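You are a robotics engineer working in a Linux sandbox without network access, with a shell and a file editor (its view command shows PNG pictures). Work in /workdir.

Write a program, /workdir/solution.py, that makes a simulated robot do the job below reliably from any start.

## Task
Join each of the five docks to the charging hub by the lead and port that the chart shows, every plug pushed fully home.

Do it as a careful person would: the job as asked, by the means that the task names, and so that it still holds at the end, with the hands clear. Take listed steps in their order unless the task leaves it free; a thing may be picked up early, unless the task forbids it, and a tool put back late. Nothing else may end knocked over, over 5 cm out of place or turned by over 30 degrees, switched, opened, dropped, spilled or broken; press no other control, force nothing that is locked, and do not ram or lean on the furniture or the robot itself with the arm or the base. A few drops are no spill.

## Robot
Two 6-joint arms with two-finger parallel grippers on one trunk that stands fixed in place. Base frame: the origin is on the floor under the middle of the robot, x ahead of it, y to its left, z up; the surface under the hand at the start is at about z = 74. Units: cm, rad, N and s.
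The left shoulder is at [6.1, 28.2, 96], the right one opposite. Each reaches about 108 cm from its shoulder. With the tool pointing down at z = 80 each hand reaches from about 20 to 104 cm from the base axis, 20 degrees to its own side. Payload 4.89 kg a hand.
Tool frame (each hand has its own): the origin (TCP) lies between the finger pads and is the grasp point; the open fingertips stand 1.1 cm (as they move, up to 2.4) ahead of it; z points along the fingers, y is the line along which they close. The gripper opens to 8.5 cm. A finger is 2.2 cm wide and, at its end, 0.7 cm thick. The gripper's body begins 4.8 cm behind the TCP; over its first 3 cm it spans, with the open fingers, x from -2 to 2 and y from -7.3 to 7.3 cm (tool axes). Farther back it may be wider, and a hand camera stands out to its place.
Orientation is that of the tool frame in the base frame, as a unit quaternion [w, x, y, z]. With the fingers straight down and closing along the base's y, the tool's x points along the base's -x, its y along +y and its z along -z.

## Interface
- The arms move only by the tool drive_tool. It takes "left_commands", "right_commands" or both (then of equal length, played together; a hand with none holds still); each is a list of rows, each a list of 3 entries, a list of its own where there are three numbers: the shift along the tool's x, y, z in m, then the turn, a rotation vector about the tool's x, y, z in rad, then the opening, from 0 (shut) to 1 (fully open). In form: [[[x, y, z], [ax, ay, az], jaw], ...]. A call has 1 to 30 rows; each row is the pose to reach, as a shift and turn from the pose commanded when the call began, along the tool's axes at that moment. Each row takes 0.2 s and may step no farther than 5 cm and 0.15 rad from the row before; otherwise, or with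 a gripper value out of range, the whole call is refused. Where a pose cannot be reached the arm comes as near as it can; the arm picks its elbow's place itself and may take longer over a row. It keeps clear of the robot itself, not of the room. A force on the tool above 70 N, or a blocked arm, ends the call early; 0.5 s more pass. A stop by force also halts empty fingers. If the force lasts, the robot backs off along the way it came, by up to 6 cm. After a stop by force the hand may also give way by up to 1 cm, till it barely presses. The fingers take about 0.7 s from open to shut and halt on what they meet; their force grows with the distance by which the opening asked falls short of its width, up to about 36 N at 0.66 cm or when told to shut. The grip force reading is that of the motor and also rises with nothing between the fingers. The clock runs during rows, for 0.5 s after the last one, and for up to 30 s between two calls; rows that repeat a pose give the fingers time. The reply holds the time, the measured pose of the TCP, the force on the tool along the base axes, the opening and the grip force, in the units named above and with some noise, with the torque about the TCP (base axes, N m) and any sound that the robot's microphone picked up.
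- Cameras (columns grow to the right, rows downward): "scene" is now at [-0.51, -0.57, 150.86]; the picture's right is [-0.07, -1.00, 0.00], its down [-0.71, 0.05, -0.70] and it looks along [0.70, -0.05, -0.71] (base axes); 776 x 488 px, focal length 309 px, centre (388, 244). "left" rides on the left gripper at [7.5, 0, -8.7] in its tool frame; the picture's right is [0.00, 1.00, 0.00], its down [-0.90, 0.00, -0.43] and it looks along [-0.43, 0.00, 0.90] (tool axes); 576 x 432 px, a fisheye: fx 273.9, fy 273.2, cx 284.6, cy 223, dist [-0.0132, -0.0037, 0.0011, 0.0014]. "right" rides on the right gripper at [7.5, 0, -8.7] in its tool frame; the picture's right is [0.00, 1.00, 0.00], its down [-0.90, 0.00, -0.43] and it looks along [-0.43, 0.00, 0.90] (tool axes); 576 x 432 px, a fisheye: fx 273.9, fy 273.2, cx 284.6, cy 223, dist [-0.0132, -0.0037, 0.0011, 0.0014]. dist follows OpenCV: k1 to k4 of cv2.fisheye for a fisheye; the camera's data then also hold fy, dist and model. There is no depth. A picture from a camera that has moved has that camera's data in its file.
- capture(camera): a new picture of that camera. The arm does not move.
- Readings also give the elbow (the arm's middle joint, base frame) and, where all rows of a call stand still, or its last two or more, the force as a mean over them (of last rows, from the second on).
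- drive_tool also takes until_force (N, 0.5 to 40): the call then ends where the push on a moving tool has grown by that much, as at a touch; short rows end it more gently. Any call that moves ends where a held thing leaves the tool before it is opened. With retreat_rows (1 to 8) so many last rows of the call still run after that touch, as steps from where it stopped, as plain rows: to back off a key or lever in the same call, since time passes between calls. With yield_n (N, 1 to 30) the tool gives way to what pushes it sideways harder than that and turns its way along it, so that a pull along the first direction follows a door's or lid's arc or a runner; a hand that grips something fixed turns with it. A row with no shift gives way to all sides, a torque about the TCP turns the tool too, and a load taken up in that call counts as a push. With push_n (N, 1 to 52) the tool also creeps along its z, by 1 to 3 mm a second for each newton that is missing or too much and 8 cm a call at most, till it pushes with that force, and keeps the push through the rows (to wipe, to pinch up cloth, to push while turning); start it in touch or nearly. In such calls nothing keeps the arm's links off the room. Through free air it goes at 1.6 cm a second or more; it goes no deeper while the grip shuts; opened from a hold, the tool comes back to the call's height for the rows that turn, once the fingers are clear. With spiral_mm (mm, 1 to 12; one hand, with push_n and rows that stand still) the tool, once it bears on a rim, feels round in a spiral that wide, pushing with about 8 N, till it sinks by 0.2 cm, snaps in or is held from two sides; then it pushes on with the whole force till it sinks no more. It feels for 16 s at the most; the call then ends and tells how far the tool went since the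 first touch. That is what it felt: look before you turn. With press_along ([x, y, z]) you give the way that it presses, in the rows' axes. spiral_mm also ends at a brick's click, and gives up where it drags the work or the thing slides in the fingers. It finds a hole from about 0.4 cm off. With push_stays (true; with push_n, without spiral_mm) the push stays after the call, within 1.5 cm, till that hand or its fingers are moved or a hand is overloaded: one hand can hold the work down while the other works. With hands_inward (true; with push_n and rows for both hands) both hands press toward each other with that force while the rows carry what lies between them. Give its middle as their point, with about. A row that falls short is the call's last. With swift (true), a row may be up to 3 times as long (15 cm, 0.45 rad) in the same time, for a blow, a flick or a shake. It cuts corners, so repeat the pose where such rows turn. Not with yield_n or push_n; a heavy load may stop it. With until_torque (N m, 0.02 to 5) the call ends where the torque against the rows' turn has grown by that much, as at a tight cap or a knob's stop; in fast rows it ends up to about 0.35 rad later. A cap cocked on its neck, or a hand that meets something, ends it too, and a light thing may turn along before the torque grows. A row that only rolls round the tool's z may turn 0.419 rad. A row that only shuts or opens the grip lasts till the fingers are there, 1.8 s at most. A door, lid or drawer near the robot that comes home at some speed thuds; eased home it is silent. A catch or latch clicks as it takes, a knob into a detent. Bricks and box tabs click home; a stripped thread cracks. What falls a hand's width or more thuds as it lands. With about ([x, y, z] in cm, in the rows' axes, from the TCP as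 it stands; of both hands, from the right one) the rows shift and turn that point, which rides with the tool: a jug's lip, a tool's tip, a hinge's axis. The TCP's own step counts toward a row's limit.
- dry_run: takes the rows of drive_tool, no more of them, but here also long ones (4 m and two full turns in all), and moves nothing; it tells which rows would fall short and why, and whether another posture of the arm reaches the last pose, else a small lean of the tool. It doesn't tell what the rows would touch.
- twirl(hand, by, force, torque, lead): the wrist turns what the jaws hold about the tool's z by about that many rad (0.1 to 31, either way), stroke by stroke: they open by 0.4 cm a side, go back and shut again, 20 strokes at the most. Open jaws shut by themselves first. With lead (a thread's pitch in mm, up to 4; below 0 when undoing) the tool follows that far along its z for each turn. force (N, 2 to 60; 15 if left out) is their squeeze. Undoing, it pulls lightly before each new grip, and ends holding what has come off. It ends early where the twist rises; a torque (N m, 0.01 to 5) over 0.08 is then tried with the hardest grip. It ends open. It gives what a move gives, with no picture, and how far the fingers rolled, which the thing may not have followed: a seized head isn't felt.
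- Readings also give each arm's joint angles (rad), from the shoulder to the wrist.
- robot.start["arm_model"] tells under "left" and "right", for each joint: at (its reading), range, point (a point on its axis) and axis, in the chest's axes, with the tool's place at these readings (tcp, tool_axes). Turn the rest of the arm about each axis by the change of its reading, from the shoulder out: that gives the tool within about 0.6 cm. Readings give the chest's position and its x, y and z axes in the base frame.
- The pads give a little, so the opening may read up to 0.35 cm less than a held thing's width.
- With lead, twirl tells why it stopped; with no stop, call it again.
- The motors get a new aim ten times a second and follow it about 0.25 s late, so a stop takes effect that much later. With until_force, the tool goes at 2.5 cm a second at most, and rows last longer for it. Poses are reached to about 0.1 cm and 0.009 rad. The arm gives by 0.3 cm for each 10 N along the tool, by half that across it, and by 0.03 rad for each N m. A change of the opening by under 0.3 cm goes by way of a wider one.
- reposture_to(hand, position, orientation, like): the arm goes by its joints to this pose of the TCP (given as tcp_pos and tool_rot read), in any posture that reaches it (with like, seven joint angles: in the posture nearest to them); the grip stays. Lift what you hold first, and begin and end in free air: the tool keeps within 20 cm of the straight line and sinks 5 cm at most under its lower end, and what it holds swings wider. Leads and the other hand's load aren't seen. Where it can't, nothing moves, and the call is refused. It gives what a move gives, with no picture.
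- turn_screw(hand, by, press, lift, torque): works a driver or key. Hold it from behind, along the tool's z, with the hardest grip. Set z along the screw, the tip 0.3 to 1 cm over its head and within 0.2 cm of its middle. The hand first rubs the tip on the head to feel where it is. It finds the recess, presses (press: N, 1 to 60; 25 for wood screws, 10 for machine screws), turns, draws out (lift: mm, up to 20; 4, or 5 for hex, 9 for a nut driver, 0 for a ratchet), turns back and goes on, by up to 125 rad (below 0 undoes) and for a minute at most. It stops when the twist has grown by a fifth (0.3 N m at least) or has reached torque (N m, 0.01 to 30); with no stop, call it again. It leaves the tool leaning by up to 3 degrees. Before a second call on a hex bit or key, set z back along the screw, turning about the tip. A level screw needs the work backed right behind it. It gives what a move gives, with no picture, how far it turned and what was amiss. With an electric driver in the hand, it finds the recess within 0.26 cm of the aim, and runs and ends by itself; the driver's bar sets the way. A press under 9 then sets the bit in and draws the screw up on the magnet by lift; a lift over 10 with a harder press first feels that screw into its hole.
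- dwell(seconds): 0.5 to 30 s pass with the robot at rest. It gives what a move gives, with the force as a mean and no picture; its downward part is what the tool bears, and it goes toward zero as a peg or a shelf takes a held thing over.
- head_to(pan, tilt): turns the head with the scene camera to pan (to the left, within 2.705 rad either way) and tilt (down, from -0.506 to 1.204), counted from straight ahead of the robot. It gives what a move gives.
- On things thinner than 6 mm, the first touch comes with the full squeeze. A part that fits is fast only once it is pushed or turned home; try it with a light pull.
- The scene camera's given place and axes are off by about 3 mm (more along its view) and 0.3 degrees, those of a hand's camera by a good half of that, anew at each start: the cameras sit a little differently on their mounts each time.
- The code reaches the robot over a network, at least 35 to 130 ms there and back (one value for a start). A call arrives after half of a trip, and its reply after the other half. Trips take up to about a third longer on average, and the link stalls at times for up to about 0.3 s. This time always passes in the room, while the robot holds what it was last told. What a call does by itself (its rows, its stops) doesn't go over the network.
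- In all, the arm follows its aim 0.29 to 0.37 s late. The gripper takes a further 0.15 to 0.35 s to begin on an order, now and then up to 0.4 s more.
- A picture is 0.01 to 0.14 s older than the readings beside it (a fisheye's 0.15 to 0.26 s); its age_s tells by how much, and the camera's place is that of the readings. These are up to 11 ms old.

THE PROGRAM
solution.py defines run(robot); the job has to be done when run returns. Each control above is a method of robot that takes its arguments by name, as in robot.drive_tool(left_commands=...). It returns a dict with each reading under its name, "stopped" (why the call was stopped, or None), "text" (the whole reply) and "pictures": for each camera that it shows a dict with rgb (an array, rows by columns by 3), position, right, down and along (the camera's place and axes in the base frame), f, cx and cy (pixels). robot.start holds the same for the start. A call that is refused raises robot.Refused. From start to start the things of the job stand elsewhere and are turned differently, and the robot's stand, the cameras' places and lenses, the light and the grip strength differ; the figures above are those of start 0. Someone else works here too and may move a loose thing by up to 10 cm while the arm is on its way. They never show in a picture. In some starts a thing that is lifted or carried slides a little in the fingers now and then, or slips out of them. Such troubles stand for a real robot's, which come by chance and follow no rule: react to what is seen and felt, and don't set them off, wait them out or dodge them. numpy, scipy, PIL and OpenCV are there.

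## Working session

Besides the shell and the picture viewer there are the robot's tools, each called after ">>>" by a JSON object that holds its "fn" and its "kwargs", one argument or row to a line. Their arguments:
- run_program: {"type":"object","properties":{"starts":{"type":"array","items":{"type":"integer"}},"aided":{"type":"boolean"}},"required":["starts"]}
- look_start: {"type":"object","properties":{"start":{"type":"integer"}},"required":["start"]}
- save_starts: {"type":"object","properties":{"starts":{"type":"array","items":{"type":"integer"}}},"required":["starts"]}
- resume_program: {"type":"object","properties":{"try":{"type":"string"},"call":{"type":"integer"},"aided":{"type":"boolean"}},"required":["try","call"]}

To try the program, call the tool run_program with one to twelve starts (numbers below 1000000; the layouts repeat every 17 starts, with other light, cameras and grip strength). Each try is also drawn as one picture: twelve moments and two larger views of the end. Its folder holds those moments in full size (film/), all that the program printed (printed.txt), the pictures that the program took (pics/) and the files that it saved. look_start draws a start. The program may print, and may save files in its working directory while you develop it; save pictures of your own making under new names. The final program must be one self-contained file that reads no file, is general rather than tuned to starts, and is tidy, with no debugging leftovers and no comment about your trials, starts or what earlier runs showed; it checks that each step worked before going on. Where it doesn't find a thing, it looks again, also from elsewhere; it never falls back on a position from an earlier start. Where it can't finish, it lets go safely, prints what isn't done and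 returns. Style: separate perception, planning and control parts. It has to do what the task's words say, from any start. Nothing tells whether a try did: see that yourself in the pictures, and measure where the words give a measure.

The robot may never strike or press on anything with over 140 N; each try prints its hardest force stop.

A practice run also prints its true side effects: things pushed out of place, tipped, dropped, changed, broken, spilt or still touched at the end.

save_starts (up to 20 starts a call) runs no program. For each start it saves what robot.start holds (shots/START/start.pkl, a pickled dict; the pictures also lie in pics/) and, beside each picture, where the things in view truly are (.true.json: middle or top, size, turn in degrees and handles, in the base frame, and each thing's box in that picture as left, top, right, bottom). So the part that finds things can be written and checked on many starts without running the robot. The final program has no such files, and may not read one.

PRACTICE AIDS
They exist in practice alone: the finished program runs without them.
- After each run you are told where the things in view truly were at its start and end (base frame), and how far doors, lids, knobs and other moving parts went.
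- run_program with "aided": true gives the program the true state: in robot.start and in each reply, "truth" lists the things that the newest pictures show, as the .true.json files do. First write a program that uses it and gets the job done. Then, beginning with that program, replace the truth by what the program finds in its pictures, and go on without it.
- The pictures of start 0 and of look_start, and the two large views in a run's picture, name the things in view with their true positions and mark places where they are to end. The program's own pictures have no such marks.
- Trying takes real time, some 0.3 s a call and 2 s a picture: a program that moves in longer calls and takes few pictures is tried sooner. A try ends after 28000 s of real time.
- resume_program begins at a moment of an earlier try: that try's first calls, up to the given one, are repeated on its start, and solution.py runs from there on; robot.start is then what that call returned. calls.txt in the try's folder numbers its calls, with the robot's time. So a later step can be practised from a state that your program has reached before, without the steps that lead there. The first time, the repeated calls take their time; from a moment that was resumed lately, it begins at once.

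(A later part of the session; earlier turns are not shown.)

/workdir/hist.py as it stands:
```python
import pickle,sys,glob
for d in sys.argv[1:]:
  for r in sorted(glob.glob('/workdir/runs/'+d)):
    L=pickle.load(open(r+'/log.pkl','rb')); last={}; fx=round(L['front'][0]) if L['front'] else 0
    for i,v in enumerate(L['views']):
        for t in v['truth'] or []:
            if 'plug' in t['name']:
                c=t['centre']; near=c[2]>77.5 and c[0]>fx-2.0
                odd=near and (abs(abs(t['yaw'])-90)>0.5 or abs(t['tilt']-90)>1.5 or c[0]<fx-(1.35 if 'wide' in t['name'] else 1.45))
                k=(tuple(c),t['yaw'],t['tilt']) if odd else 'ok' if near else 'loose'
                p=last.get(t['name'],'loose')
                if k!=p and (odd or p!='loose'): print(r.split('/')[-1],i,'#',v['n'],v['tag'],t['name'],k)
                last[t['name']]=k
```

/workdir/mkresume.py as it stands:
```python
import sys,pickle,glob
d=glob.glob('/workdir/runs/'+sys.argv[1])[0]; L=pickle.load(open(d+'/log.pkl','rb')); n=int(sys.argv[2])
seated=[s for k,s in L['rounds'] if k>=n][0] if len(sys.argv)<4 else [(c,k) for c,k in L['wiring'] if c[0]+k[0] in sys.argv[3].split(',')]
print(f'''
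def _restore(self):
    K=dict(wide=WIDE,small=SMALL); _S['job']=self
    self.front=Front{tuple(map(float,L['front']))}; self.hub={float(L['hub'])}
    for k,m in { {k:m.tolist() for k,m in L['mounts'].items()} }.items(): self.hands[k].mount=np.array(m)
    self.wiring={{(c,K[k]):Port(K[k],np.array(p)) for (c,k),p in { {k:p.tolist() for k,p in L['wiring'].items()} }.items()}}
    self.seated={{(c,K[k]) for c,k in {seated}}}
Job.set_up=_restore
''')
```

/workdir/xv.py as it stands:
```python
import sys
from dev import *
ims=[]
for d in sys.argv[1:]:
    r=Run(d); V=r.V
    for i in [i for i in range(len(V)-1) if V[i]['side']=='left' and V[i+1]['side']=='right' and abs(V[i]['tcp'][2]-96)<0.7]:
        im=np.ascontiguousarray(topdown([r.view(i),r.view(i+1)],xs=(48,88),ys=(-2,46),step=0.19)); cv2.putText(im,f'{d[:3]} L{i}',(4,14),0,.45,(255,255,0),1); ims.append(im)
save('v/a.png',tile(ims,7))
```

>>> {"fn": "resume_program", "kwargs": {
  "try": "019_start114",
  "call": 312,
  "aided": true
}}

```text
start 114: the program ran to its end; ended at 1088 s after 295 calls; force stops 0; side effects: none; picture: runs/026_start114/film.png
truly, at the start (base frame, cm): yellow lead middle [63.2, 12.3, 74.3]; yellow wide plug middle [75.5, 14.2, 74.4], turned -99.0 degrees; yellow small plug middle [74.1, 6.5, 74.4], turned -101.0 degrees; blue lead middle [65.0, 21.1, 74.3]; blue wide plug middle [76.9, 26.8, 74.4], turned -80.0 degrees; blue small plug middle [76.1, 19.6, 74.4], turned -73.0 degrees; white lead middle [60.6, -15.1, 74.2]; white wide plug middle [73.0, -16.0, 74.4], turned -113.0 degrees; white small plug middle [69.8, -23.4, 74.4], turned -113.0 degrees; red lead middle [67.2, -9.1, 74.2]; red wide plug middle [77.3, -5.8, 74.4], turned -72.0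 degrees; red small plug middle [79.7, -13.4, 74.4], turned -72.0 degrees; green lead middle [67.6, -40.8, 74.2]; green wide plug middle [76.8, -32.4, 74.4], turned -66.0 degrees; green small plug middle [79.9, -39.8, 74.4], turned -66.0 degrees
truly, at the end (base frame, cm): yellow lead middle [76.4, 14.8, 77.2]; yellow wide plug middle [83.7, 3.6, 78.0], turned -90.0 degrees; yellow small plug middle [83.6, 28.0, 78.0], turned -90.0 degrees; blue lead middle [73.5, 16.0, 76.9]; blue wide plug middle [83.7, 7.2, 78.0], turned -90.0 degrees; blue small plug middle [83.6, 17.5, 78.0], turned 90.0 degrees; white lead middle [72.6, -8.9, 75.9]; white wide plug middle [83.7, 0.0, 78.0], turned -90.0 degrees; white small plug middle [83.6, -17.5, 78.0], turned -90.0 degrees; red lead middle [73.3, -15.5, 76.0]; red wide plug middle [83.7, -7.2, 77.9], turned -90.0 degrees; red small plug middle [83.6, -27.5, 78.0], turned -90.0 degrees; green lead middle [76.4, -20.5, 77.0]; green wide plug middle [83.7, -3.6, 78.0], turned -90.0 degrees; green small plug middle [83.6, -37.5, 78.0], turned -90.0 degrees
Plug(yellow wide [69.94 15.69 74.85] y-0.39 p0.00 r1.57 m0.08)
  -> (67, 14, -2.0, 0) True 0.91
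Plug(yellow wide [66.55 13.43 74.45] y-1.91 p0.00 r0.00 m0.06)
  -> (58, 20, -1.7, 0) True 1.72
Plug(yellow wide [57.57 19.87 74.45] y2.95 p0.00 r0.00 m0.09)
seated 10 calls 295 t 1088.1 cpu 31
```

```bash
cd /workdir && R=$(ls runs | tail -1); ./lg.sh $R; grep SURVEY runs/$R/log.txt | cut -c1-120; python3 xv.py $R; python3 hist.py $R; python3 - <<'E'
# calls at which both hands' survey pictures were taken in 020_start133
L=[l.split() for l in open('/workdir/runs/020_start133/calls.txt')]
print([int(L[i][0]) for i in range(len(L)-3) if [x[3] for x in L[i:i+4]]==['drive_tool','capture','capture','dry_run']][:14])
E
```

```text
== 026_start114 seated 10 calls 295 t 1088.1 cpu 31  bw~bw
  #114 L31 bs? draw40 draw41 yw? draw19 DRAG l:yw 
  #158 L42 bs? trap4.0 draw65 trap4.0 draw76 yw? draw62 DRAG l:yw  yw bs CHECKED
 SURVEY bw(70,26,0.1 m0.15 c4.30) bs(68,20,0.2 m0.02 c4.31) yw(58,20,2.9 m0.12 c5.94)
 SURVEY bw(60,25,0.1 m0.01 c3.67) bs(66,21,0.3 m0.02 c6.54) yw(56,18,-3.1 m0.18 c4.76)
 SURVEY bs(68,21,1.0 m0.02 c5.32) yw(63,13,-2.3 m0.07 c5.52)
 SURVEY bs(77,35,1.3 m0.10 c1.05) yw(73,27,-2.4E m0.15 c3.35)
 SURVEY bs(63,39,1.9 m0.06 c0.90) yw(62,33,-2.0 m0.07 c0.19)
 SURVEY bs(63,39,1.9 m0.02 c1.53)
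026_start114 0 # 2  red wide plug ((83.7, -7.2, 77.9), -90.0, 92)
[23, 54, 88, 122, 153, 186, 217, 254, 288, 315, 367, 394, 426, 449]
```

View /workdir/v/a.png

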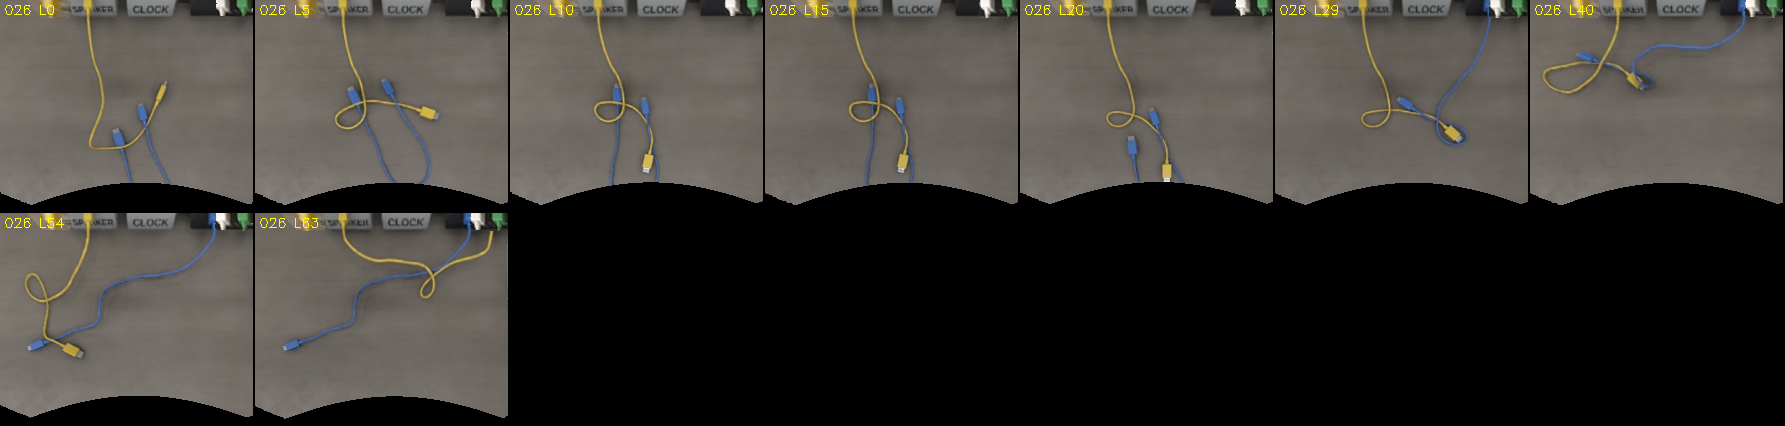

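```bash
cd /workdir && ls && cat build.sh && wc -l src/*.py && diff -rq src src_025
```

```text
__pycache__
build.sh
collect1.py
dev.py
ed.py
ex.sh
exp_head.py
fv.py
hist.py
lg.sh
lib.py
mkresume.py
mm.py
mont.py
pics
reg.py
runs
sh.py
shots
solution.py
src
src_011
src_015
src_015b
src_017
src_020
src_025
start0
sv.py
t1.py
t10.py
t2.py
t3.py
t4.py
t5.py
t6.py
t7.py
t8.py
t9.py
v
xv.py
zz_debug.py
#!/bin/bash
cd /workdir
if [ "$1" = final ]; then cat src/[a-z]_*.py > solution.py; else cat src/[a-z]_*.py zz_debug.py > solution.py; fi
if [ "$1" = resume ]; then shift; python3 mkresume.py "$@" >> solution.py; fi
python3 -m pyflakes solution.py 2>/dev/null | grep -v "redefinition of unused" ; python3 -m py_compile solution.py
  199 src/a_geom.py
  189 src/b_station.py
  120 src/c_chart.py
  378 src/d_leads.py
  324 src/e_plan.py
  109 src/f_control.py
  428 src/g_job.py
 1747 total
```

```bash
cd /workdir && cat src/e_plan.py
```

```text
# ---------------------------------------------------------------------------
# Planning
# ---------------------------------------------------------------------------

GRIP_LEAN = 0.3
HOVER = 7.0
CARRY_HEIGHT = 6.2
PUSH_HOME = 22.0
FAIR_DRAG = 25.0
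SWING = 2.0
SURVEY_VANTAGES = ((0.0, 0.0), (11.0, 0.0), (-5.0, -9.0), (4.0, 14.0))
CHART_VANTAGES = ((0, 32, 13), (-6, 37, 8), (6, 38, 9), (-10, 30, 14), (12, 33, 17))

HAND_OUTLINE = np.vstack([box_corners([-1.1, -2.4, 0.0], [1.1, 2.4, 2.4]),
                          box_corners([-1.8, -5.0, -7.8], [1.8, 5.0, -3.0]),
                          box_corners([-3.8, -3.8, -16.0], [3.8, 3.8, -8.5]),
                          box_corners([-5.0, -5.0, -30.0], [5.0, 5.0, -16.0]),
                          box_corners([4.0, -2.5, -13.0], [10.0, 2.5, -7.0])])


def clear_of_front(pose, front, margin=0.3):
    return front.before(pose.place(HAND_OUTLINE)).min() > margin


def park_pose(side):
    return Pose(np.array([45.0, 43.0 * SIDES[side], 100.0]), 0.0, 0.15)


def overview_pose(side, rise=0.0):
    return Pose(np.array([56.0 - rise, 20.0 * SIDES[side], 93.0 + rise]), 0.0, 0.75)


def close_up_pose(front, hub, side, outward, yaw, lean, roll):
    """A pose that looks at the ports so far outward from the hub's middle; mirrored for the right hand."""
    sign = SIDES[side]
    target = front.point(hub - sign * outward, PORT_HEIGHT)
    return Pose.aiming(target, [1.0, 0.0, 12.0], front.yaw + sign * yaw, lean, sign * roll)


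def survey_pose(front, hub, side, back=0.0, outward=0.0):
    along = hub + 2.0 - SIDES[side] * (22.0 + outward)
    return Pose(front.point(along, 22.0, 19.0 + back), front.yaw, 0.25)


def inspection_poses(point, front):
    """Three poses from which a point on the table is seen close by, from different directions."""
    poses = [Pose.aiming(point, [2.2, 0.0, 11.5], front.yaw, lean, roll)
             for lean, roll in ((0.75, 0.0), (0.12, 0.38), (0.12, -0.38))]
    return [pose.shifted(min(0.0, front.before(pose.tcp) - 3.5) * front.inward) for pose in poses]


def seat_check_pose(port, front):
    return Pose.aiming(port.point, [1.2, 0.0, 10.5], front.yaw, 0.4)


@dataclass
class Grasp:
    """Where the tool goes to take something, and how wide the fingers are open on the way down."""
    pose: Pose
    opening: float

    @classmethod
    def at(cls, point, yaw, lean, floor, opening):
        """A grasp with the middle of the fingertips over a point and their lowest corner at floor."""
        pose = Pose.aiming(point, [0.0, 0.0, FINGER_REACH], wrap(yaw), lean)
        drop = FINGER_REACH * np.cos(lean) + FINGER_WIDTH / 2 * abs(np.sin(lean)) + 0.02
        return cls(pose.at_height(floor + drop), opening)

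    def hits(self, points, margin=CABLE_RADIUS + 0.08):
        """How many of these points on cables lie where the fingers come down, or between them."""
        tip, slope = self.pose.place([0.0, 0.0, FINGER_REACH]), np.tan(self.pose.lean)
        x, y, z = ((points - tip) @ turn("z", self.pose.yaw)).T
        rise = np.maximum(z, 0.0)
        return int(((z > slope * np.maximum(x, -FINGER_WIDTH / 2) - CABLE_RADIUS)
                    & (x < FINGER_WIDTH / 2 + margin) & (x > -FINGER_WIDTH / 2 - margin - slope * rise)
                    & (np.abs(y) < self.opening / 2 + FINGER_THICKNESS + margin + 0.2 * rise)).sum())

    def is_free(self, points, margin=CABLE_RADIUS + 0.08):
        return self.hits(points, margin) < 5


def usual_grasp(plug, forward=-0.2, gap=0.55):
    floor = max(TABLE_Z + 0.12, plug.centre[2] - plug.kind.height / 2)
    return Grasp.at(plug.place([forward, 0.0, 0.0]), plug.yaw, GRIP_LEAN - plug.pitch, floor, plug.breadth + 2 * gap)


def feasible(pose, front):
    """Whether a pose is clear of the hub and the docks, with the wrist well within its range."""
    return abs(pose.yaw) < 2.4 and clear_of_front(pose, front)


def plugging_grasp(plug, clutter, front):
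    """A grasp that is firm enough to push the plug home and touches no cable, or None."""
    if not plug.lies_flat:
        return None
    points = clutter.apart_from(plug)
    grasps = (usual_grasp(plug, forward, gap) for gap in (0.55, 0.3) for forward in (-0.2, 0.1, -0.5))
    return next((grasp for grasp in grasps if clear_of_front(grasp.pose, front) and grasp.is_free(points)), None)


def ground_distance(points):
    """A function that tells how near a set of places comes to these points, as seen from above."""
    tree = cKDTree(np.vstack([points[:, :2], [[0.0, 0.0]]]))
    return lambda places: tree.query(np.reshape(places, (-1, 3))[:, :2])[0].min()


def cable_exit(port, front):
    return port.point - (BODY_LENGTH + SLEEVE_LENGTH) * front.inward


def trapped_length(plug, port, close, far, anchored):
    """How far back a plug's cable runs under an anchored lead that the plug would be carried over; 0 if it does not."""
    course, length = close.course(plug), 0.0
    for colour in anchored - {plug.colour}:
        points = close.apart_from(plug, colours=[colour])
        if ground_distance(np.vstack([points, far.points[colour]]))(np.linspace(plug.centre, port.point, 100)) < 0.4:
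            for k, place in enumerate(course, 1):
                offsets = points - place
                if ((np.linalg.norm(offsets[:, :2], axis=1) < 0.5) & (offsets[:, 2] > 0.15)).sum() > 4:
                    length = max(length, k * COURSE_STEP)
    return length


def leads_in_the_way(plug, clutter):
    """The colours of the leads that lie over or beside a plug or the first part of its cable."""
    course = clutter.course(plug)
    places = np.vstack([plug.centre, plug.tail(), course[:16]])
    return {colour for colour in COLOURS if ground_distance(clutter.apart_from(plug, course, [colour]))(places) < 2.0}


@dataclass
class Drag:
    """A grasp on a lead, and the pose to which it is taken so that its plug comes to lie in the open."""
    grasp: Grasp
    goal: Pose
    cost: float


def trailing(plug, start, end):
    """How a plug ends up whose cable is drawn straight from start to end."""
    centre = plug.centre * [1, 1, 0]
    length = np.linalg.norm(centre - start)
    for point in np.linspace(start, end, 12):
        centre = point + length * unit(centre - point)
    return Plug(plug.colour, plug.kind, centre + resting_height(plug.kind, 0.0) * UP, bearing(centre - end))


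def cable_grasps(course, points, front, trapped):
    """The best few grasps on a cable: each with the length up to it, the cable's heading there, and a cost."""
    options = []
    for k in range(2, len(course) - 2):
        reach, tangent = (k + 1) * COURSE_STEP, bearing(course[k - 2] - course[k + 2])
        yaw = min((tangent, tangent + np.pi), key=lambda yaw: abs(wrap(yaw - front.yaw)))
        floor = max(TABLE_Z + 0.02, course[k][2] - 0.7)
        grasp = Grasp.at(course[k], yaw, 0.04, floor, 1.3)
        cost = (0.4 * reach + 3.0 * (floor - TABLE_Z) + FAIR_DRAG * (reach < trapped)
                + 4.0 * (not grasp.is_free(points, 0.7))
                + (0.0 if grasp.is_free(points) else 30.0 + 0.3 * grasp.hits(points)))
        if feasible(grasp.pose, front):
            options.append((grasp, reach, tangent, cost))
    chosen = []
    for option in sorted(options, key=lambda option: option[3]):
        if all(abs(option[1] - other[1]) > 2.0 for other in chosen):
            chosen.append(option)
    return chosen[:4]


def plan_drag(plug, close, far, front, port, anchor, trapped, chance):
    """The best way to draw a plug out by its cable, or None.

    anchor is the port of the lead's other end if that is in; chance() is added to each cost, to try other ways.
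    """
    course = close.course(plug)
    points = close.apart_from(plug, course)
    distant = far.apart_from(plug, course)
    around = np.vstack([points, distant[np.linalg.norm(distant - plug.centre, axis=1) > 14.0]])
    to_any, to_raised = ground_distance(around), ground_distance(around[around[:, 2] > TABLE_Z + 0.9])
    drags = []
    for grasp, reach, tangent, grasp_cost in cable_grasps(course, points, front, trapped):
        start = grasp.pose.tcp * [1, 1, 0]
        for swing, length in itertools.product(np.arange(-1.5, 1.51, 0.25), np.arange(4.0, 23.0, 2.0)):
            end = start + length * heading(tangent + np.pi + swing)
            landed = trailing(plug, start, end)
            turned = np.clip(wrap(landed.yaw - tangent), -1.2, 1.2)
            goal = Grasp.at(end, grasp.pose.yaw + turned, grasp.pose.lean, TABLE_Z + 0.2, grasp.opening).pose
            taut = anchor and np.linalg.norm((end - cable_exit(anchor, front))[:2]) > CABLE_LENGTH - reach - 5.0
            if taut or not feasible(goal, front):
                continue
            path, ahead = np.linspace(start, end, 24), front.before(landed.centre)
            cost = (grasp_cost + 0.25 * length + abs(swing) + 2.0 * abs(wrap(landed.yaw - front.yaw))
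                    + 6.0 * max(0.0, 4.0 - to_any(landed.centre))
                    + 5.0 * max(0.0, 1.5 - to_any(np.linspace(landed.centre, end, 20)))
                    + 12.0 * max(0.0, 2.2 - to_raised(path[2:])) + 2.0 * max(0.0, 1.5 - to_any(path[2:]))
                    + 0.6 * max(0.0, 13.0 - ahead) + 1.0 * max(0.0, ahead - 26.0)
                    + 0.005 * front.along(landed.centre - port.point) ** 2
                    + 20.0 * (not feasible(usual_grasp(landed).pose, front)))
            drags.append(Drag(grasp, goal, cost + chance()))
    return min(drags, key=lambda drag: drag.cost, default=None)


def swing_angles(plug, front, anchor, count):
    """How far to swing a plug round and to roll it after so many earlier swings; None if that is of no use.

    A loop that stands up in its cable holds a plug on its edge. It falls flat when the plug is turned away from
    the anchored end. A plug that lies flat but points backward is turned toward the ports.
    """
    yaw = wrap(plug.yaw - front.yaw)
    if plug.lies_flat:
        return (-np.copysign(SWING, yaw), 0.0) if abs(yaw) > 1.6 else None
    away = front.along(anchor.point - plug.centre) if anchor else -yaw
    return np.copysign(SWING, away) * (1, 1, -1, -1, -1, 1)[count % 6], 0.7 * (-1) ** count * plug.on_edge


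def plan_swing(plug, close, front, anchor, swing, roll):
    """How to take a plug by its body, swing it round and lay it down in the open nearby, or None."""
    yaw = wrap(2 * plug.yaw + swing) / 2 - swing / 2
    grasp = Grasp.at(plug.centre, yaw, 0.05, max(TABLE_Z + 0.12, plug.centre[2] - 0.35), plug.breadth + 1.2)
    if not (clear_of_front(grasp.pose, front) and grasp.is_free(close.apart_from(plug))):
        return None
    local = grasp.pose.tool.T @ (plug.centre - grasp.pose.tcp)
    to_any = ground_distance(close.apart_from(plug, close.course(plug)[:12]))
    start = plug.centre * [1, 1, 0] + (resting_height(plug.kind, plug.roll) + 0.1 + 1.1 * abs(roll)) * UP
    swings = []
    for end in grid(start, front.inward, front.rightward, np.arange(-12, 7, 2), np.arange(-6, 7, 2)).reshape(-1, 3):
        goal = Pose.aiming(end, local, yaw + swing, grasp.pose.lean, roll)
        span = np.linalg.norm(end - cable_exit(anchor, front)) if anchor else 0.0
        cost = (0.5 * np.linalg.norm(end - start) + 4.0 * max(0.0, 4.0 - to_any(end))
                + 1.5 * max(0.0, 16.0 - front.before(end)) + 2.0 * max(0.0, span + 20.0 - CABLE_LENGTH))
        if clear_of_front(goal, front) and clear_of_front(replace(goal, roll=0.0), front):
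            swings.append(Drag(grasp, goal, cost))
    return min(swings, key=lambda swing: swing.cost, default=None)


@dataclass
class Hold:
    """How a plug sits in the fingers: its middle in the tool's frame, and the lean that makes it level."""
    colour: str
    kind: Kind
    centre: np.ndarray
    lean: float

    @property
    def key(self):
        return self.colour, self.kind

    @property
    def tip(self):
        forward = tool_axes(0.0, self.lean).T @ heading(0.0)
        return self.centre + (BODY_LENGTH / 2 + self.kind.shell_length) * forward

    def plug(self, pose):
        return Plug(self.colour, self.kind, pose.place(self.centre), pose.yaw, self.lean - pose.lean, pose.roll)

    def facing(self, port, front, before, above=0.0):
        """The pose that holds the plug's tip so far before and above a port's mouth."""
        return Pose.aiming(port.point - before * front.inward + above * UP, self.tip, front.yaw, self.lean)


def expected_course(start, end, end_way, front):
    """Roughly how a cable will run from a plug that is home to its other end, which it leaves toward end_way."""
    t = np.linspace(0.0, 1.0, 60)[:, None]
    for bulge in np.arange(2.0, 30.0):
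        course = ((1 - t) ** 2 * ((1 - t) * start + 3 * t * (start - bulge * front.inward))
                  + t ** 2 * (t * end + 3 * (1 - t) * (end + bulge * end_way)))
        if np.linalg.norm(np.diff(course, axis=0), axis=1).sum() > CABLE_LENGTH - 3.0:
            break
    return course


class Prospect:
    """How a lead will lie once those of its loose plugs that are taken have been plugged in."""

    def __init__(self, colour, loose, taken, clutter, wiring, front):
        self.foreseen, self.dragged = bool(taken), 0.0
        self.plugs = {plug.kind: plug for plug in loose if plug.kind not in taken}
        exits = {kind: cable_exit(wiring[colour, kind], front) for kind in KINDS}
        if not taken:
            points = clutter.points[colour]
        elif not self.plugs:
            points = expected_course(*exits.values(), -front.inward, front)
        else:
            (plug,), (kind,) = self.plugs.values(), taken
            bend = plug.tail(8.0)
            line = (exits[kind] - bend) * [1, 1, 0]
            self.dragged = max(0.0, np.linalg.norm(line) + 13.0 - CABLE_LENGTH)
            if self.dragged > 2.0:
                plug = trailing(plug, bend * [1, 1, 0], (bend + (self.dragged - 2.0) * unit(line)) * [1, 1, 0])
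            self.plugs = {plug.kind: plug}
            points = expected_course(exits[kind], plug.tail(), -heading(plug.yaw), front)[:45]
        self.distance = ground_distance(points)

    @functools.lru_cache(maxsize=None)
    def burying(self, other, kind):
        """How likely this lead is in the way of a plug in another prospect."""
        plug = other.plugs[kind]
        if not self.foreseen:
            return 0.0 if other is self else ramp(-self.distance(plug.centre), -2.5 - other.foreseen, -1.5)
        over_cable = 0.0 if other is self else ramp(-self.distance(np.linspace(plug.tail(), plug.tail(8.0), 9)), -3, -1)
        return max(ramp(-self.distance(plug.centre), -5.5, -2.0), 0.6 * over_cable)


def order_costs(plugs, clutter, wiring, front):
    """For each loose plug, the least trouble that is foreseen for the rest of the job if it is taken next."""
    loose = {colour: [plug for plug in plugs if plug.colour == colour] for colour in COLOURS}

    @functools.lru_cache(maxsize=None)
    def prospect(colour, taken):
        return Prospect(colour, loose[colour], taken, clutter, wiring, front)

    def trouble(plug, done):
        prospects = {colour: prospect(colour, frozenset(k for c, k in done if c == colour)) for colour in COLOURS}
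        own = prospects.pop(plug.colour)
        buried = sum(other.burying(own, plug.kind) for other in (own, *prospects.values()))
        half_done = sum(len(other.plugs) == 1 for other in prospects.values())
        return (buried * (2.0 if len(own.plugs) == 1 else 1.0) + min(0.15 * own.dragged, 1.5) + 0.1 * half_done
                + least_trouble(done | {plug.key}))

    @functools.lru_cache(maxsize=None)
    def least_trouble(done):
        return min((trouble(plug, done) for plug in plugs if plug.key not in done), default=0.0)

    return {plug.key: trouble(plug, frozenset()) + 0.004 * front.before(plug.centre) for plug in plugs}
```

```bash
cd /workdir && cat src/f_control.py src/g_job.py
```

```text
# ---------------------------------------------------------------------------
# Control: the hands
# ---------------------------------------------------------------------------

class Setback(Exception):
    """A step did not work out."""


class Snag(Setback):
    """A step did not work out because something was in the way."""


class Hand:
    """One arm with its gripper and camera. Every move starts from the measured pose."""

    def __init__(self, robot, side):
        self.robot, self.side = robot, side
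        self.jaw = 1.0
        self.mount = np.zeros(6)
        self.sounds = []
        self.pose = Pose(np.zeros(3))
        self.note(robot.start)

    def note(self, reply):
        def reading(name):
            return reply.get(f"{self.side}_{name}")

        tool = Rotation.from_quat(np.roll(reading("tool_rot"), -1)).as_matrix()
        pose = Pose.of(reading("tcp_pos"), tool)
        self.pose = replace(pose, yaw=self.pose.yaw + wrap(pose.yaw - self.pose.yaw))
        self.force = np.array(reading("force") if reading("mean force") is None else reading("mean force"), float)
        self.opening = reading("gripper_width")
        self.stopped = reply.get("stopped")
        self.sounds += [line for line in reply.get("text", "").splitlines() if line.startswith("heard")]

    def heard(self, sound, since=0):
        return any(sound in line for line in self.sounds[since:])

    def row(self, pose):
        tool = self.pose.tool
        shift = tool.T @ (pose.tcp - self.pose.tcp) / 100
        return [shift.tolist(), Rotation.from_matrix(tool.T @ pose.tool).as_rotvec().tolist(), self.jaw]

    def row_count(self, pose, step):
        by_shift = np.linalg.norm(pose.tcp - self.pose.tcp) / step
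        by_turn = np.abs(pose.angles - self.pose.angles).sum() / 0.14
        return int(np.clip(np.ceil(max(by_shift, by_turn)), 1, 26))

    def rows(self, pose, count, rest):
        rows = [self.row(self.pose.toward(pose, k / count)) for k in range(1, count + 1)]
        return rows + rows[-1:] * rest

    def drive(self, rows, **options):
        self.note(self.robot.drive_tool(**{f"{self.side}_commands": rows}, **options))
        return not self.stopped

    def reaches(self, pose):
        text = self.robot.dry_run(**{f"{self.side}_commands": [self.row(pose)]})["text"]
        return "fall short" not in text

    def turns_far(self, pose):
        return abs(pose.yaw - self.pose.yaw) > 2.2

    def is_at(self, pose, tolerance):
        return np.abs(pose.tcp - self.pose.tcp).max() < tolerance

    def move(self, pose, step=4.0, rest=0, **options):
        """Goes straight to a pose; tells whether it got there without a stop."""
        if self.turns_far(pose) and not self.move(self.pose.toward(pose, 0.5), step, **options):
            return False
        return self.drive(self.rows(pose, self.row_count(pose, step), rest), **options)

    def shift(self, shift, step=4.0, rest=0, **options):
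        return self.move(self.pose.shifted(shift), step, rest, **options)

    def settle(self, pose, tolerance, tries=4, **options):
        """Goes to a pose nearby and corrects the small error that friction leaves; tells if nothing stopped it."""
        for _ in range(tries):
            if self.is_at(pose, tolerance) and np.abs(pose.angles - self.pose.angles).max() < 0.015:
                break
            if not self.move(pose, step=0.5, rest=1, **options):
                return False
        return True

    def feel_in(self, way):
        """Presses the held thing this way and feels round in a spiral till it sinks into a hole."""
        self.drive(self.rows(self.pose, 1, 1), push_n=20, spiral_mm=5, press_along=(self.pose.tool.T @ way).tolist())

    def grip(self, opening, rest=2, **options):
        self.jaw = float(np.clip(opening / FULL_OPENING, 0.0, 1.0))
        self.drive(self.rows(self.pose, 1, rest), **options)

    def look(self):
        picture = self.robot.capture(camera=self.side)["pictures"][self.side]
        return View(picture, self.side, self.pose, self.opening, self.mount)


def move_together(robot, moves):
    """Takes each hand in the list of (hand, pose) straight to its pose, and lets it come to rest."""
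    if any(hand.turns_far(pose) for hand, pose in moves):
        move_together(robot, [(hand, hand.pose.toward(pose, 0.5)) for hand, pose in moves])
    count = max(hand.row_count(pose, 4.0) for hand, pose in moves)
    reply = robot.drive_tool(**{f"{hand.side}_commands": hand.rows(pose, count, 4) for hand, pose in moves})
    for hand, _ in moves:
        hand.note(reply)
    if reply["stopped"]:
        raise Setback(f"a move was stopped: {reply['stopped']}")


# ---------------------------------------------------------------------------
# The job
# ---------------------------------------------------------------------------

MAX_ROUNDS = 80
MAX_IDLE_ROUNDS = 25
MAX_ATTEMPTS = 20
HOME_GAP = 0.35


@dataclass
class Step:
    """Something that a hand can do with a plug: an action, the plan that it takes, and its cost."""
    action: Callable
    hand: Hand
    plug: Plug
    plan: Grasp | Drag
    cost: float


class Job:
    def __init__(self, robot):
        self.robot = robot
        self.hands = {side: Hand(robot, side) for side in SIDES}
        self.front = self.hub = None
        self.ports = []
        self.wiring = {}
        self.seated = set()
        self.attempts = Counter()
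        self.swings = Counter()
        self.pushes = Counter()
        self.awkward = set()
        self.random = np.random.default_rng(0)

    def pose_both(self, pose_of):
        move_together(self.robot, [(hand, pose_of(side)) for side, hand in self.hands.items()])

    def pose_one(self, hand, pose):
        """Takes one hand to a pose while the other makes room."""
        self.pose_both(lambda side: pose if side == hand.side else park_pose(side))

    def look_both(self):
        return [hand.look() for hand in self.hands.values()]

    # Finding the ports and reading the chart

    def find_station(self):
        for rise in (0.0, 4.0, 8.0):
            self.pose_both(lambda side: overview_pose(side, rise))
            views = self.look_both()
            self.front = find_front(views)
            if self.front is not None:
                self.hub = find_hub(self.front, views)
                return
        raise Setback("the hub and the docks were not found")

    def measure_ports(self):
        views = []
        for farther in (0.0, 8.0, -5.0):
            for outward, *angles in ((30.0, 0.0, 0.75, 0.0), (19.0, -0.45, 0.55, 0.2)):
                self.pose_both(lambda side: close_up_pose(self.front, self.hub, side, outward + farther, *angles))
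                views += self.look_both()
            for hand in self.hands.values():
                for outward, *angles in ((13.0, 0.45, 0.85, -0.2), (1.0, -0.1, 0.65, 0.0)):
                    self.pose_one(hand, close_up_pose(self.front, self.hub, hand.side, outward + farther / 2, *angles))
                    views.append(hand.look())
                self.pose_one(hand, overview_pose(hand.side))
            located = locate_ports(views, self.front, self.hub)
            if located:
                self.ports, self.front, mounts = located
                for side, hand in self.hands.items():
                    hand.mount = mounts[side]
                return
        raise Setback("not all of the ports were found")

    def read_wiring(self):
        hand, views = self.hands["left" if self.hub < 0 else "right"], []
        for aside, height, before in CHART_VANTAGES:
            self.pose_one(hand, Pose(self.front.point(self.hub + aside, height, before), self.front.yaw, 1.15))
            views.append(hand.look())
            self.wiring = read_chart(views, self.front, self.hub, self.ports)
            if self.wiring:
                self.pose_one(hand, survey_pose(self.front, self.hub, hand.side))
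                return
        raise Setback("the chart could not be read")

    # Choosing a plug

    def open_kinds(self, colour):
        return [kind for kind in KINDS if (colour, kind) not in self.seated]

    def seated_ports(self, colour):
        return [self.wiring[key] for key in self.seated if key[0] == colour]

    def survey(self, vantage):
        """The loose plugs, and the clutter on the table, as seen from one of several vantages."""
        back, outward = SURVEY_VANTAGES[vantage % len(SURVEY_VANTAGES)]
        self.pose_both(lambda side: survey_pose(self.front, self.hub, side, back, outward))
        pictures = [LeadPicture(view, self.front) for view in self.look_both()]
        plugs = []
        for colour in filter(self.open_kinds, COLOURS):
            taken = [port.point - BODY_LENGTH / 2 * self.front.inward for port in self.seated_ports(colour)]
            plugs += loose_plugs(pictures, colour, self.open_kinds(colour), taken, FAIR_MISFIT + 0.05 * min(vantage, 5))
        return [plug for plug in plugs if self.attempts[plug.key] < MAX_ATTEMPTS], Clutter(pictures, self.front)

    def ranked(self, plugs, clutter):
        costs = order_costs(plugs, clutter, self.wiring, self.front)
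        return sorted(plugs, key=lambda plug: costs[plug.key] + 0.5 * max(self.attempts[plug.key] - 2, 0))

    def hand_for(self, *poses):
        """The hand on whose side these poses lie, or else the other if only that one reaches them."""
        hands = sorted(self.hands.values(), key=lambda hand: -SIDES[hand.side] * sum(pose.tcp[1] for pose in poses))
        return next((hand for hand in hands if all(hand.reaches(pose) for pose in poses)), None)

    def over(self, point):
        return Pose(point + 2.3 * UP, self.front.yaw, GRIP_LEAN)

    def look_round(self, hand, point):
        pictures = []
        for pose in inspection_poses(point, self.front):
            self.pose_one(hand, pose)
            pictures.append(LeadPicture(hand.look(), self.front))
        return pictures

    def inspect(self, hand, plug):
        """Looks at a plug from close by; returns its pose and the clutter round it."""
        pictures = self.look_round(hand, plug.centre)
        fits = fit_lying_plug(pictures, plug.colour, plug.centre, self.open_kinds(plug.colour))
        plug = min((refine_plug(pictures, fit) for fit in fits.values()), key=lambda fit: fit.misfit)
        if plug.misfit > FAIR_MISFIT:
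            raise Setback(f"the {plug.colour} plug is not where it was seen")
        clutter = Clutter(pictures, self.front)
        reverse = replace(plug, yaw=wrap(plug.yaw + np.pi), pitch=-plug.pitch, roll=-plug.roll)
        if len(clutter.course(plug)) < 4 and len(clutter.course(reverse)) > 10:
            plug = reverse
        return plug, clutter

    def best_step(self, plug, close, far):
        """The cheapest of plugging a plug in as it lies, swinging it round and drawing it out, or None."""
        port, tries = self.wiring[plug.key], self.attempts[plug.key]
        anchor = next(iter(self.seated_ports(plug.colour)), None)
        trapped = trapped_length(plug, port, close, far, {colour for colour, _ in self.seated}) if tries < 3 else 0.0
        grasp = plugging_grasp(plug, close, self.front)
        angles = swing_angles(plug, self.front, anchor, self.swings[plug.key])
        swing = angles and plan_swing(plug, close, self.front, anchor, *angles)
        drag = plan_drag(plug, close, far, self.front, port, anchor, trapped,
                         lambda: self.random.uniform(0.0, 3.0 * min(tries, 10)))
        options = []
        if grasp:
            cost = FAIR_DRAG if trapped or plug.key in self.awkward else 0.0
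            options.append((cost, self.plug_in, grasp, (grasp.pose, self.over(port.point))))
        if swing:
            cost = FAIR_DRAG if trapped or plug.key in self.awkward or tries % 4 == 3 else 1.0
            options.append((cost, self.swing_round, swing, (swing.grasp.pose, swing.goal)))
        if drag:
            options.append((drag.cost, self.draw_out, drag, (drag.grasp.pose, drag.goal)))
        for cost, action, plan, poses in sorted(options, key=lambda option: option[0]):
            hand = self.hand_for(*poses)
            if hand:
                return Step(action, hand, plug, plan, cost)
        return None

    def study(self, plug, far):
        """The best step for a plug, or None, and the colours of the leads in its way."""
        here = self.over(plug.centre)
        hand = self.hand_for(here, self.over(self.wiring[plug.key].point)) or self.hand_for(here)
        if hand is None:
            raise Setback(f"the {plug.colour} plug is out of reach")
        plug, close = self.inspect(hand, plug)
        step = self.best_step(plug, close, far)
        if step is None or step.cost >= FAIR_DRAG:
            close.add(self.look_round(hand, np.vstack([plug.tail(8.0), close.course(plug)[12:24]])[-1]), self.front)
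            step = self.best_step(plug, close, far)
        return step, leads_in_the_way(plug, close)

    def next_step(self, plugs, far):
        """A step for the first of these plugs; if that one is hard to get at, maybe for a lead that lies in its way."""
        steps, wanted = [], {plugs[0].colour}
        while (plug := next((plug for plug in plugs if plug.colour in wanted), None)) is not None:
            plugs = [other for other in plugs if other is not plug]
            try:
                step, in_the_way = self.study(plug, far)
            except Setback:
                step, in_the_way = None, set()
            if step is None:
                self.attempts[plug.key] += 1
            else:
                steps.append(step)
                if step.cost <= FAIR_DRAG:
                    break
            wanted = in_the_way
        return min(steps, key=lambda step: step.cost, default=None)

    # Taking a plug

    def hover(self, hand, grasp):
        hand.jaw = grasp.opening / FULL_OPENING
        self.pose_one(hand, grasp.pose.shifted(HOVER * UP))

    def shut_on(self, hand, grasp, plug):
        """Comes down from over a grasp, feeling for anything in the way, and shuts the fingers."""
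        if not (hand.move(grasp.pose.shifted(1.3 * UP), step=2.0, rest=1, until_force=4)
                and hand.settle(grasp.pose.shifted(0.9 * UP), 0.1, 3, until_force=4)):
            raise Snag(f"the fingers met something over the {plug.colour} lead")
        hand.settle(grasp.pose, 0.07, 3, until_force=4)
        if not hand.is_at(grasp.pose, 0.25):
            raise Snag(f"the fingers did not get down beside the {plug.colour} lead")
        hand.grip(0.0, rest=4)

    def take(self, hand, plug, grasp):
        self.hover(hand, grasp)
        picture = LeadPicture(hand.look(), self.front)
        if 0.3 + 1.5 * plug.misfit < Outline([picture], plug.colour, plug.centre).misfit(plug) < UNSEEN:
            raise Setback(f"the {plug.colour} lead has been moved")
        self.shut_on(hand, grasp, plug)
        kind = min(self.open_kinds(plug.colour), key=lambda kind: abs(kind.width - hand.opening))
        if abs(kind.width - 0.02 - hand.opening) > 0.12:
            raise Snag(f"the fingers did not shut on the {plug.colour} plug alone")
        centre = hand.pose.tool.T @ (plug.centre - hand.pose.tcp) * [1, 0, 1]
        return Hold(plug.colour, kind, centre, hand.pose.lean + plug.pitch)

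    def draw_out(self, hand, plug, drag):
        """Draws a plug by its cable to where the fingers can get at it."""
        self.hover(hand, drag.grasp)
        self.shut_on(hand, drag.grasp, plug)
        if not 0.1 < hand.opening < 0.9:
            raise Setback(f"the fingers missed the {plug.colour} cable")
        if hand.shift(0.8 * UP, step=1.0, until_force=4):
            hand.move(drag.goal.shifted(0.8 * UP), step=1.5, until_force=4)
        hand.move(hand.pose.at_height(drag.goal.tcp[2]), step=0.5, until_force=3)
        hand.grip(drag.grasp.opening)
        hand.shift(1.5 * UP, step=1.0, until_force=4)
        hand.grip(3.4)

    def swing_round(self, hand, plug, swing):
        """Takes a plug by its body, swings it round and lays it down; one on its edge is also tipped over."""
        self.swings[plug.key] += 1
        self.hover(hand, swing.grasp)
        self.shut_on(hand, swing.grasp, plug)
        if hand.opening < plug.kind.height - 0.2:
            raise Snag(f"the fingers missed the {plug.colour} plug")
        over = replace(swing.goal, roll=0.0).at_height(swing.grasp.pose.tcp[2] + 1.5)
        if hand.shift(1.5 * UP, step=1.0, until_force=4) and hand.move(over, step=1.5, until_force=3):
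            hand.move(swing.goal, step=1.0, until_force=4)
        else:
            hand.move(hand.pose.at_height(swing.grasp.pose.tcp[2] + 0.1), step=1.0, until_force=3)
        hand.grip(swing.grasp.opening)

    # Plugging in

    def check_hold(self, hand, hold):
        if abs(hand.opening - hold.kind.width) > 0.25:
            raise Setback(f"the {hold.colour} plug slipped out of the fingers")

    def carry(self, hand, hold, pose):
        arrived = hand.move(pose, step=2.0, until_force=5)
        self.check_hold(hand, hold)
        if not (arrived and hand.is_at(pose, 0.8)):
            raise Snag(f"the {hold.colour} lead caught on the way")

    def bring(self, hand, hold, port):
        self.carry(hand, hold, hand.pose.shifted((TABLE_Z + CARRY_HEIGHT - hold.plug(hand.pose).centre[2]) * UP))
        if abs(hand.pose.yaw) > 1.6:
            self.carry(hand, hold, replace(hand.pose, yaw=np.sign(hand.pose.yaw)))
        self.carry(hand, hold, hold.facing(port, self.front, 2.0, CARRY_HEIGHT - PORT_HEIGHT))
        self.carry(hand, hold, hold.facing(port, self.front, 1.0))

    def push_home(self, hand):
        missing = np.clip(PUSH_HOME + hand.force @ self.front.inward, 4.0, PUSH_HOME)
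        hand.shift(1.2 * self.front.inward, step=0.15, until_force=float(missing))

    def insert(self, hand, hold, port):
        """Pushes a plug into its port till it snaps in; if it bears on the rim, feels round for the mouth."""
        for feeling, above in ((False, 0.0), (True, 0.1), (True, 0.45), (True, -0.25)):
            before = hold.facing(port, self.front, 0.35, above)
            hand.settle(before, 0.07, 5, until_force=8)
            mark = len(hand.sounds)
            hand.shift(1.9 * self.front.inward, step=0.15, until_force=4 if feeling else 18)
            if feeling:
                hand.feel_in(self.front.inward)
            depth = (hand.pose.place(hold.tip) - port.point) @ self.front.inward
            if hand.heard("snap", mark) or depth > hold.kind.shell_length - 0.15:
                self.push_home(hand)
            if hand.heard("snap", mark):
                return
            hand.shift(-(max(depth, 0.0) + 0.8) * self.front.inward, step=0.5)
            self.check_hold(hand, hold)
        raise Setback(f"the {hold.colour} plug did not go into its port")

    def let_go(self, hand):
        hand.grip(hand.opening + 0.9, rest=4)
        hand.shift(2.5 * UP - 0.6 * self.front.inward, step=1.0, until_force=6)

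    def put_back(self, hand, origin):
        """Lays the plug in the hand down where it was taken from, or as near to there as the lead allows."""
        hand.shift(-1.5 * self.front.inward, step=1.0, until_force=5)
        for pose in (hand.pose.at_height(origin.tcp[2] + CARRY_HEIGHT), origin.shifted(CARRY_HEIGHT * UP)):
            hand.move(pose, step=2.0, until_force=5)
        hand.move(hand.pose.at_height(origin.tcp[2] + 0.1), step=1.0, until_force=3)

    def plug_in(self, hand, plug, grasp):
        hold = self.take(hand, plug, grasp)
        try:
            self.bring(hand, hold, self.wiring[hold.key])
            self.insert(hand, hold, self.wiring[hold.key])
        except Setback:
            if hand.opening > 0.15:
                self.put_back(hand, grasp.pose)
            raise
        self.let_go(hand)
        self.seated.add(hold.key)
        self.secure(hand, hold.key)

    # Checking

    def push_again(self, hand, key, gap):
        """Takes hold of a plug in its port and pushes it home; tells whether it was there."""
        self.pushes[key] += 1
        kind = key[1]
        centre = self.wiring[key].point - (BODY_LENGTH / 2 + gap + 0.35) * self.front.inward
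        grasp = Grasp.at(centre, self.front.yaw, GRIP_LEAN, centre[2] - kind.height / 2, kind.width + 1.0)
        hand.jaw = grasp.opening / FULL_OPENING
        self.pose_one(hand, grasp.pose.shifted(3.0 * UP))
        there = hand.move(grasp.pose, step=1.0, until_force=4) and hand.settle(grasp.pose, 0.1, 3, until_force=4)
        if there:
            hand.grip(0.0, rest=6, yield_n=2)
            there = abs(hand.opening - kind.width) < 0.2
        if there:
            self.push_home(hand)
        self.let_go(hand)
        return there

    def is_home(self, hand, key):
        """Looks whether a plug is fully home. One that stands out, sits askew or is hidden is pushed again."""
        port = self.wiring[key]
        for _ in range(2):
            self.pose_one(hand, seat_check_pose(port, self.front))
            view = hand.look()
            gap = seat_gap(view, self.front, port, key[0])
            if gap is None:
                return key in self.seated and self.push_again(hand, key, 0.2)
            if gap < HOME_GAP and seat_fault(view, self.front, port, key[0]) < 1.0 + 0.5 * self.pushes[key]:
                return True
            if not self.push_again(hand, key, gap):
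                return key in self.seated and gap < HOME_GAP
        return True

    def secure(self, hand, key):
        self.seated = self.seated | {key} if self.is_home(hand, key) else self.seated - {key}

    def check_all(self):
        """Looks into every port and notes which plugs are home; a push may stir the others, so then it looks again."""
        self.pushes.clear()
        for hand in self.hands.values():
            hand.sounds.clear()
        for _ in range(3):
            before = self.pushes.copy()
            for key, port in sorted(self.wiring.items(), key=lambda item: self.front.along(item[1].point)):
                self.secure(self.hands["left" if port.point[1] > 0 else "right"], key)
            if self.pushes == before:
                return

    # The course of the work

    def withdraw(self, hand):
        """Lets go of whatever the hand holds and lifts it clear of the leads."""
        if hand.jaw == 0.0:
            hand.grip(hand.opening + 1.0)
        if hand.pose.tcp[2] < TABLE_Z + 9.5:
            hand.move(hand.pose.at_height(TABLE_Z + 10.0), step=2.0, until_force=8)
        hand.move(Pose(hand.pose.at_height(TABLE_Z + 15.0).tcp - 3.0 * self.front.inward, self.front.yaw, GRIP_LEAN))
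        hand.jaw = 1.0

    def carry_out(self, step):
        self.awkward.discard(step.plug.key)
        self.attempts[step.plug.key] += 1
        try:
            step.action(step.hand, step.plug, step.plan)
        except Snag:
            self.awkward.add(step.plug.key)
        except Setback:
            pass
        self.withdraw(step.hand)

    def all_seated(self):
        return len(self.seated) == len(self.wiring)

    def set_up(self):
        self.find_station()
        self.measure_ports()
        self.read_wiring()

    def work(self):
        self.set_up()
        vantage = idle = 0
        for _ in range(MAX_ROUNDS):
            before = len(self.seated)
            plugs, clutter = self.survey(vantage)
            step = self.next_step(self.ranked(plugs, clutter), clutter) if plugs else None
            if step:
                self.carry_out(step)
            idle = 0 if len(self.seated) > before else idle + 1
            vantage = vantage + 1 if step is None or idle > 3 else 0
            if self.all_seated() or idle % 5 == 4 or any(hand.heard("pop") for hand in self.hands.values()):
                self.check_all()
            if self.all_seated() or idle >= MAX_IDLE_ROUNDS:
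                return

    def finish(self):
        """Takes both hands clear of the work and tells what is left undone."""
        for hand in self.hands.values():
            if self.front is not None and hand.pose.tcp[2] < TABLE_Z + 14.0:
                self.withdraw(hand)
        self.pose_both(park_pose)
        for colour, kind in itertools.product(COLOURS, KINDS):
            if (colour, kind) not in self.seated:
                print(f"Not done: the {kind.name} plug of the {colour} lead is not home.")


def run(robot):
    job = Job(robot)
    for part in (job.work, job.finish):
        try:
            part()
        except (Setback, robot.Refused) as trouble:
            print(f"Stopped: {trouble}.")
```

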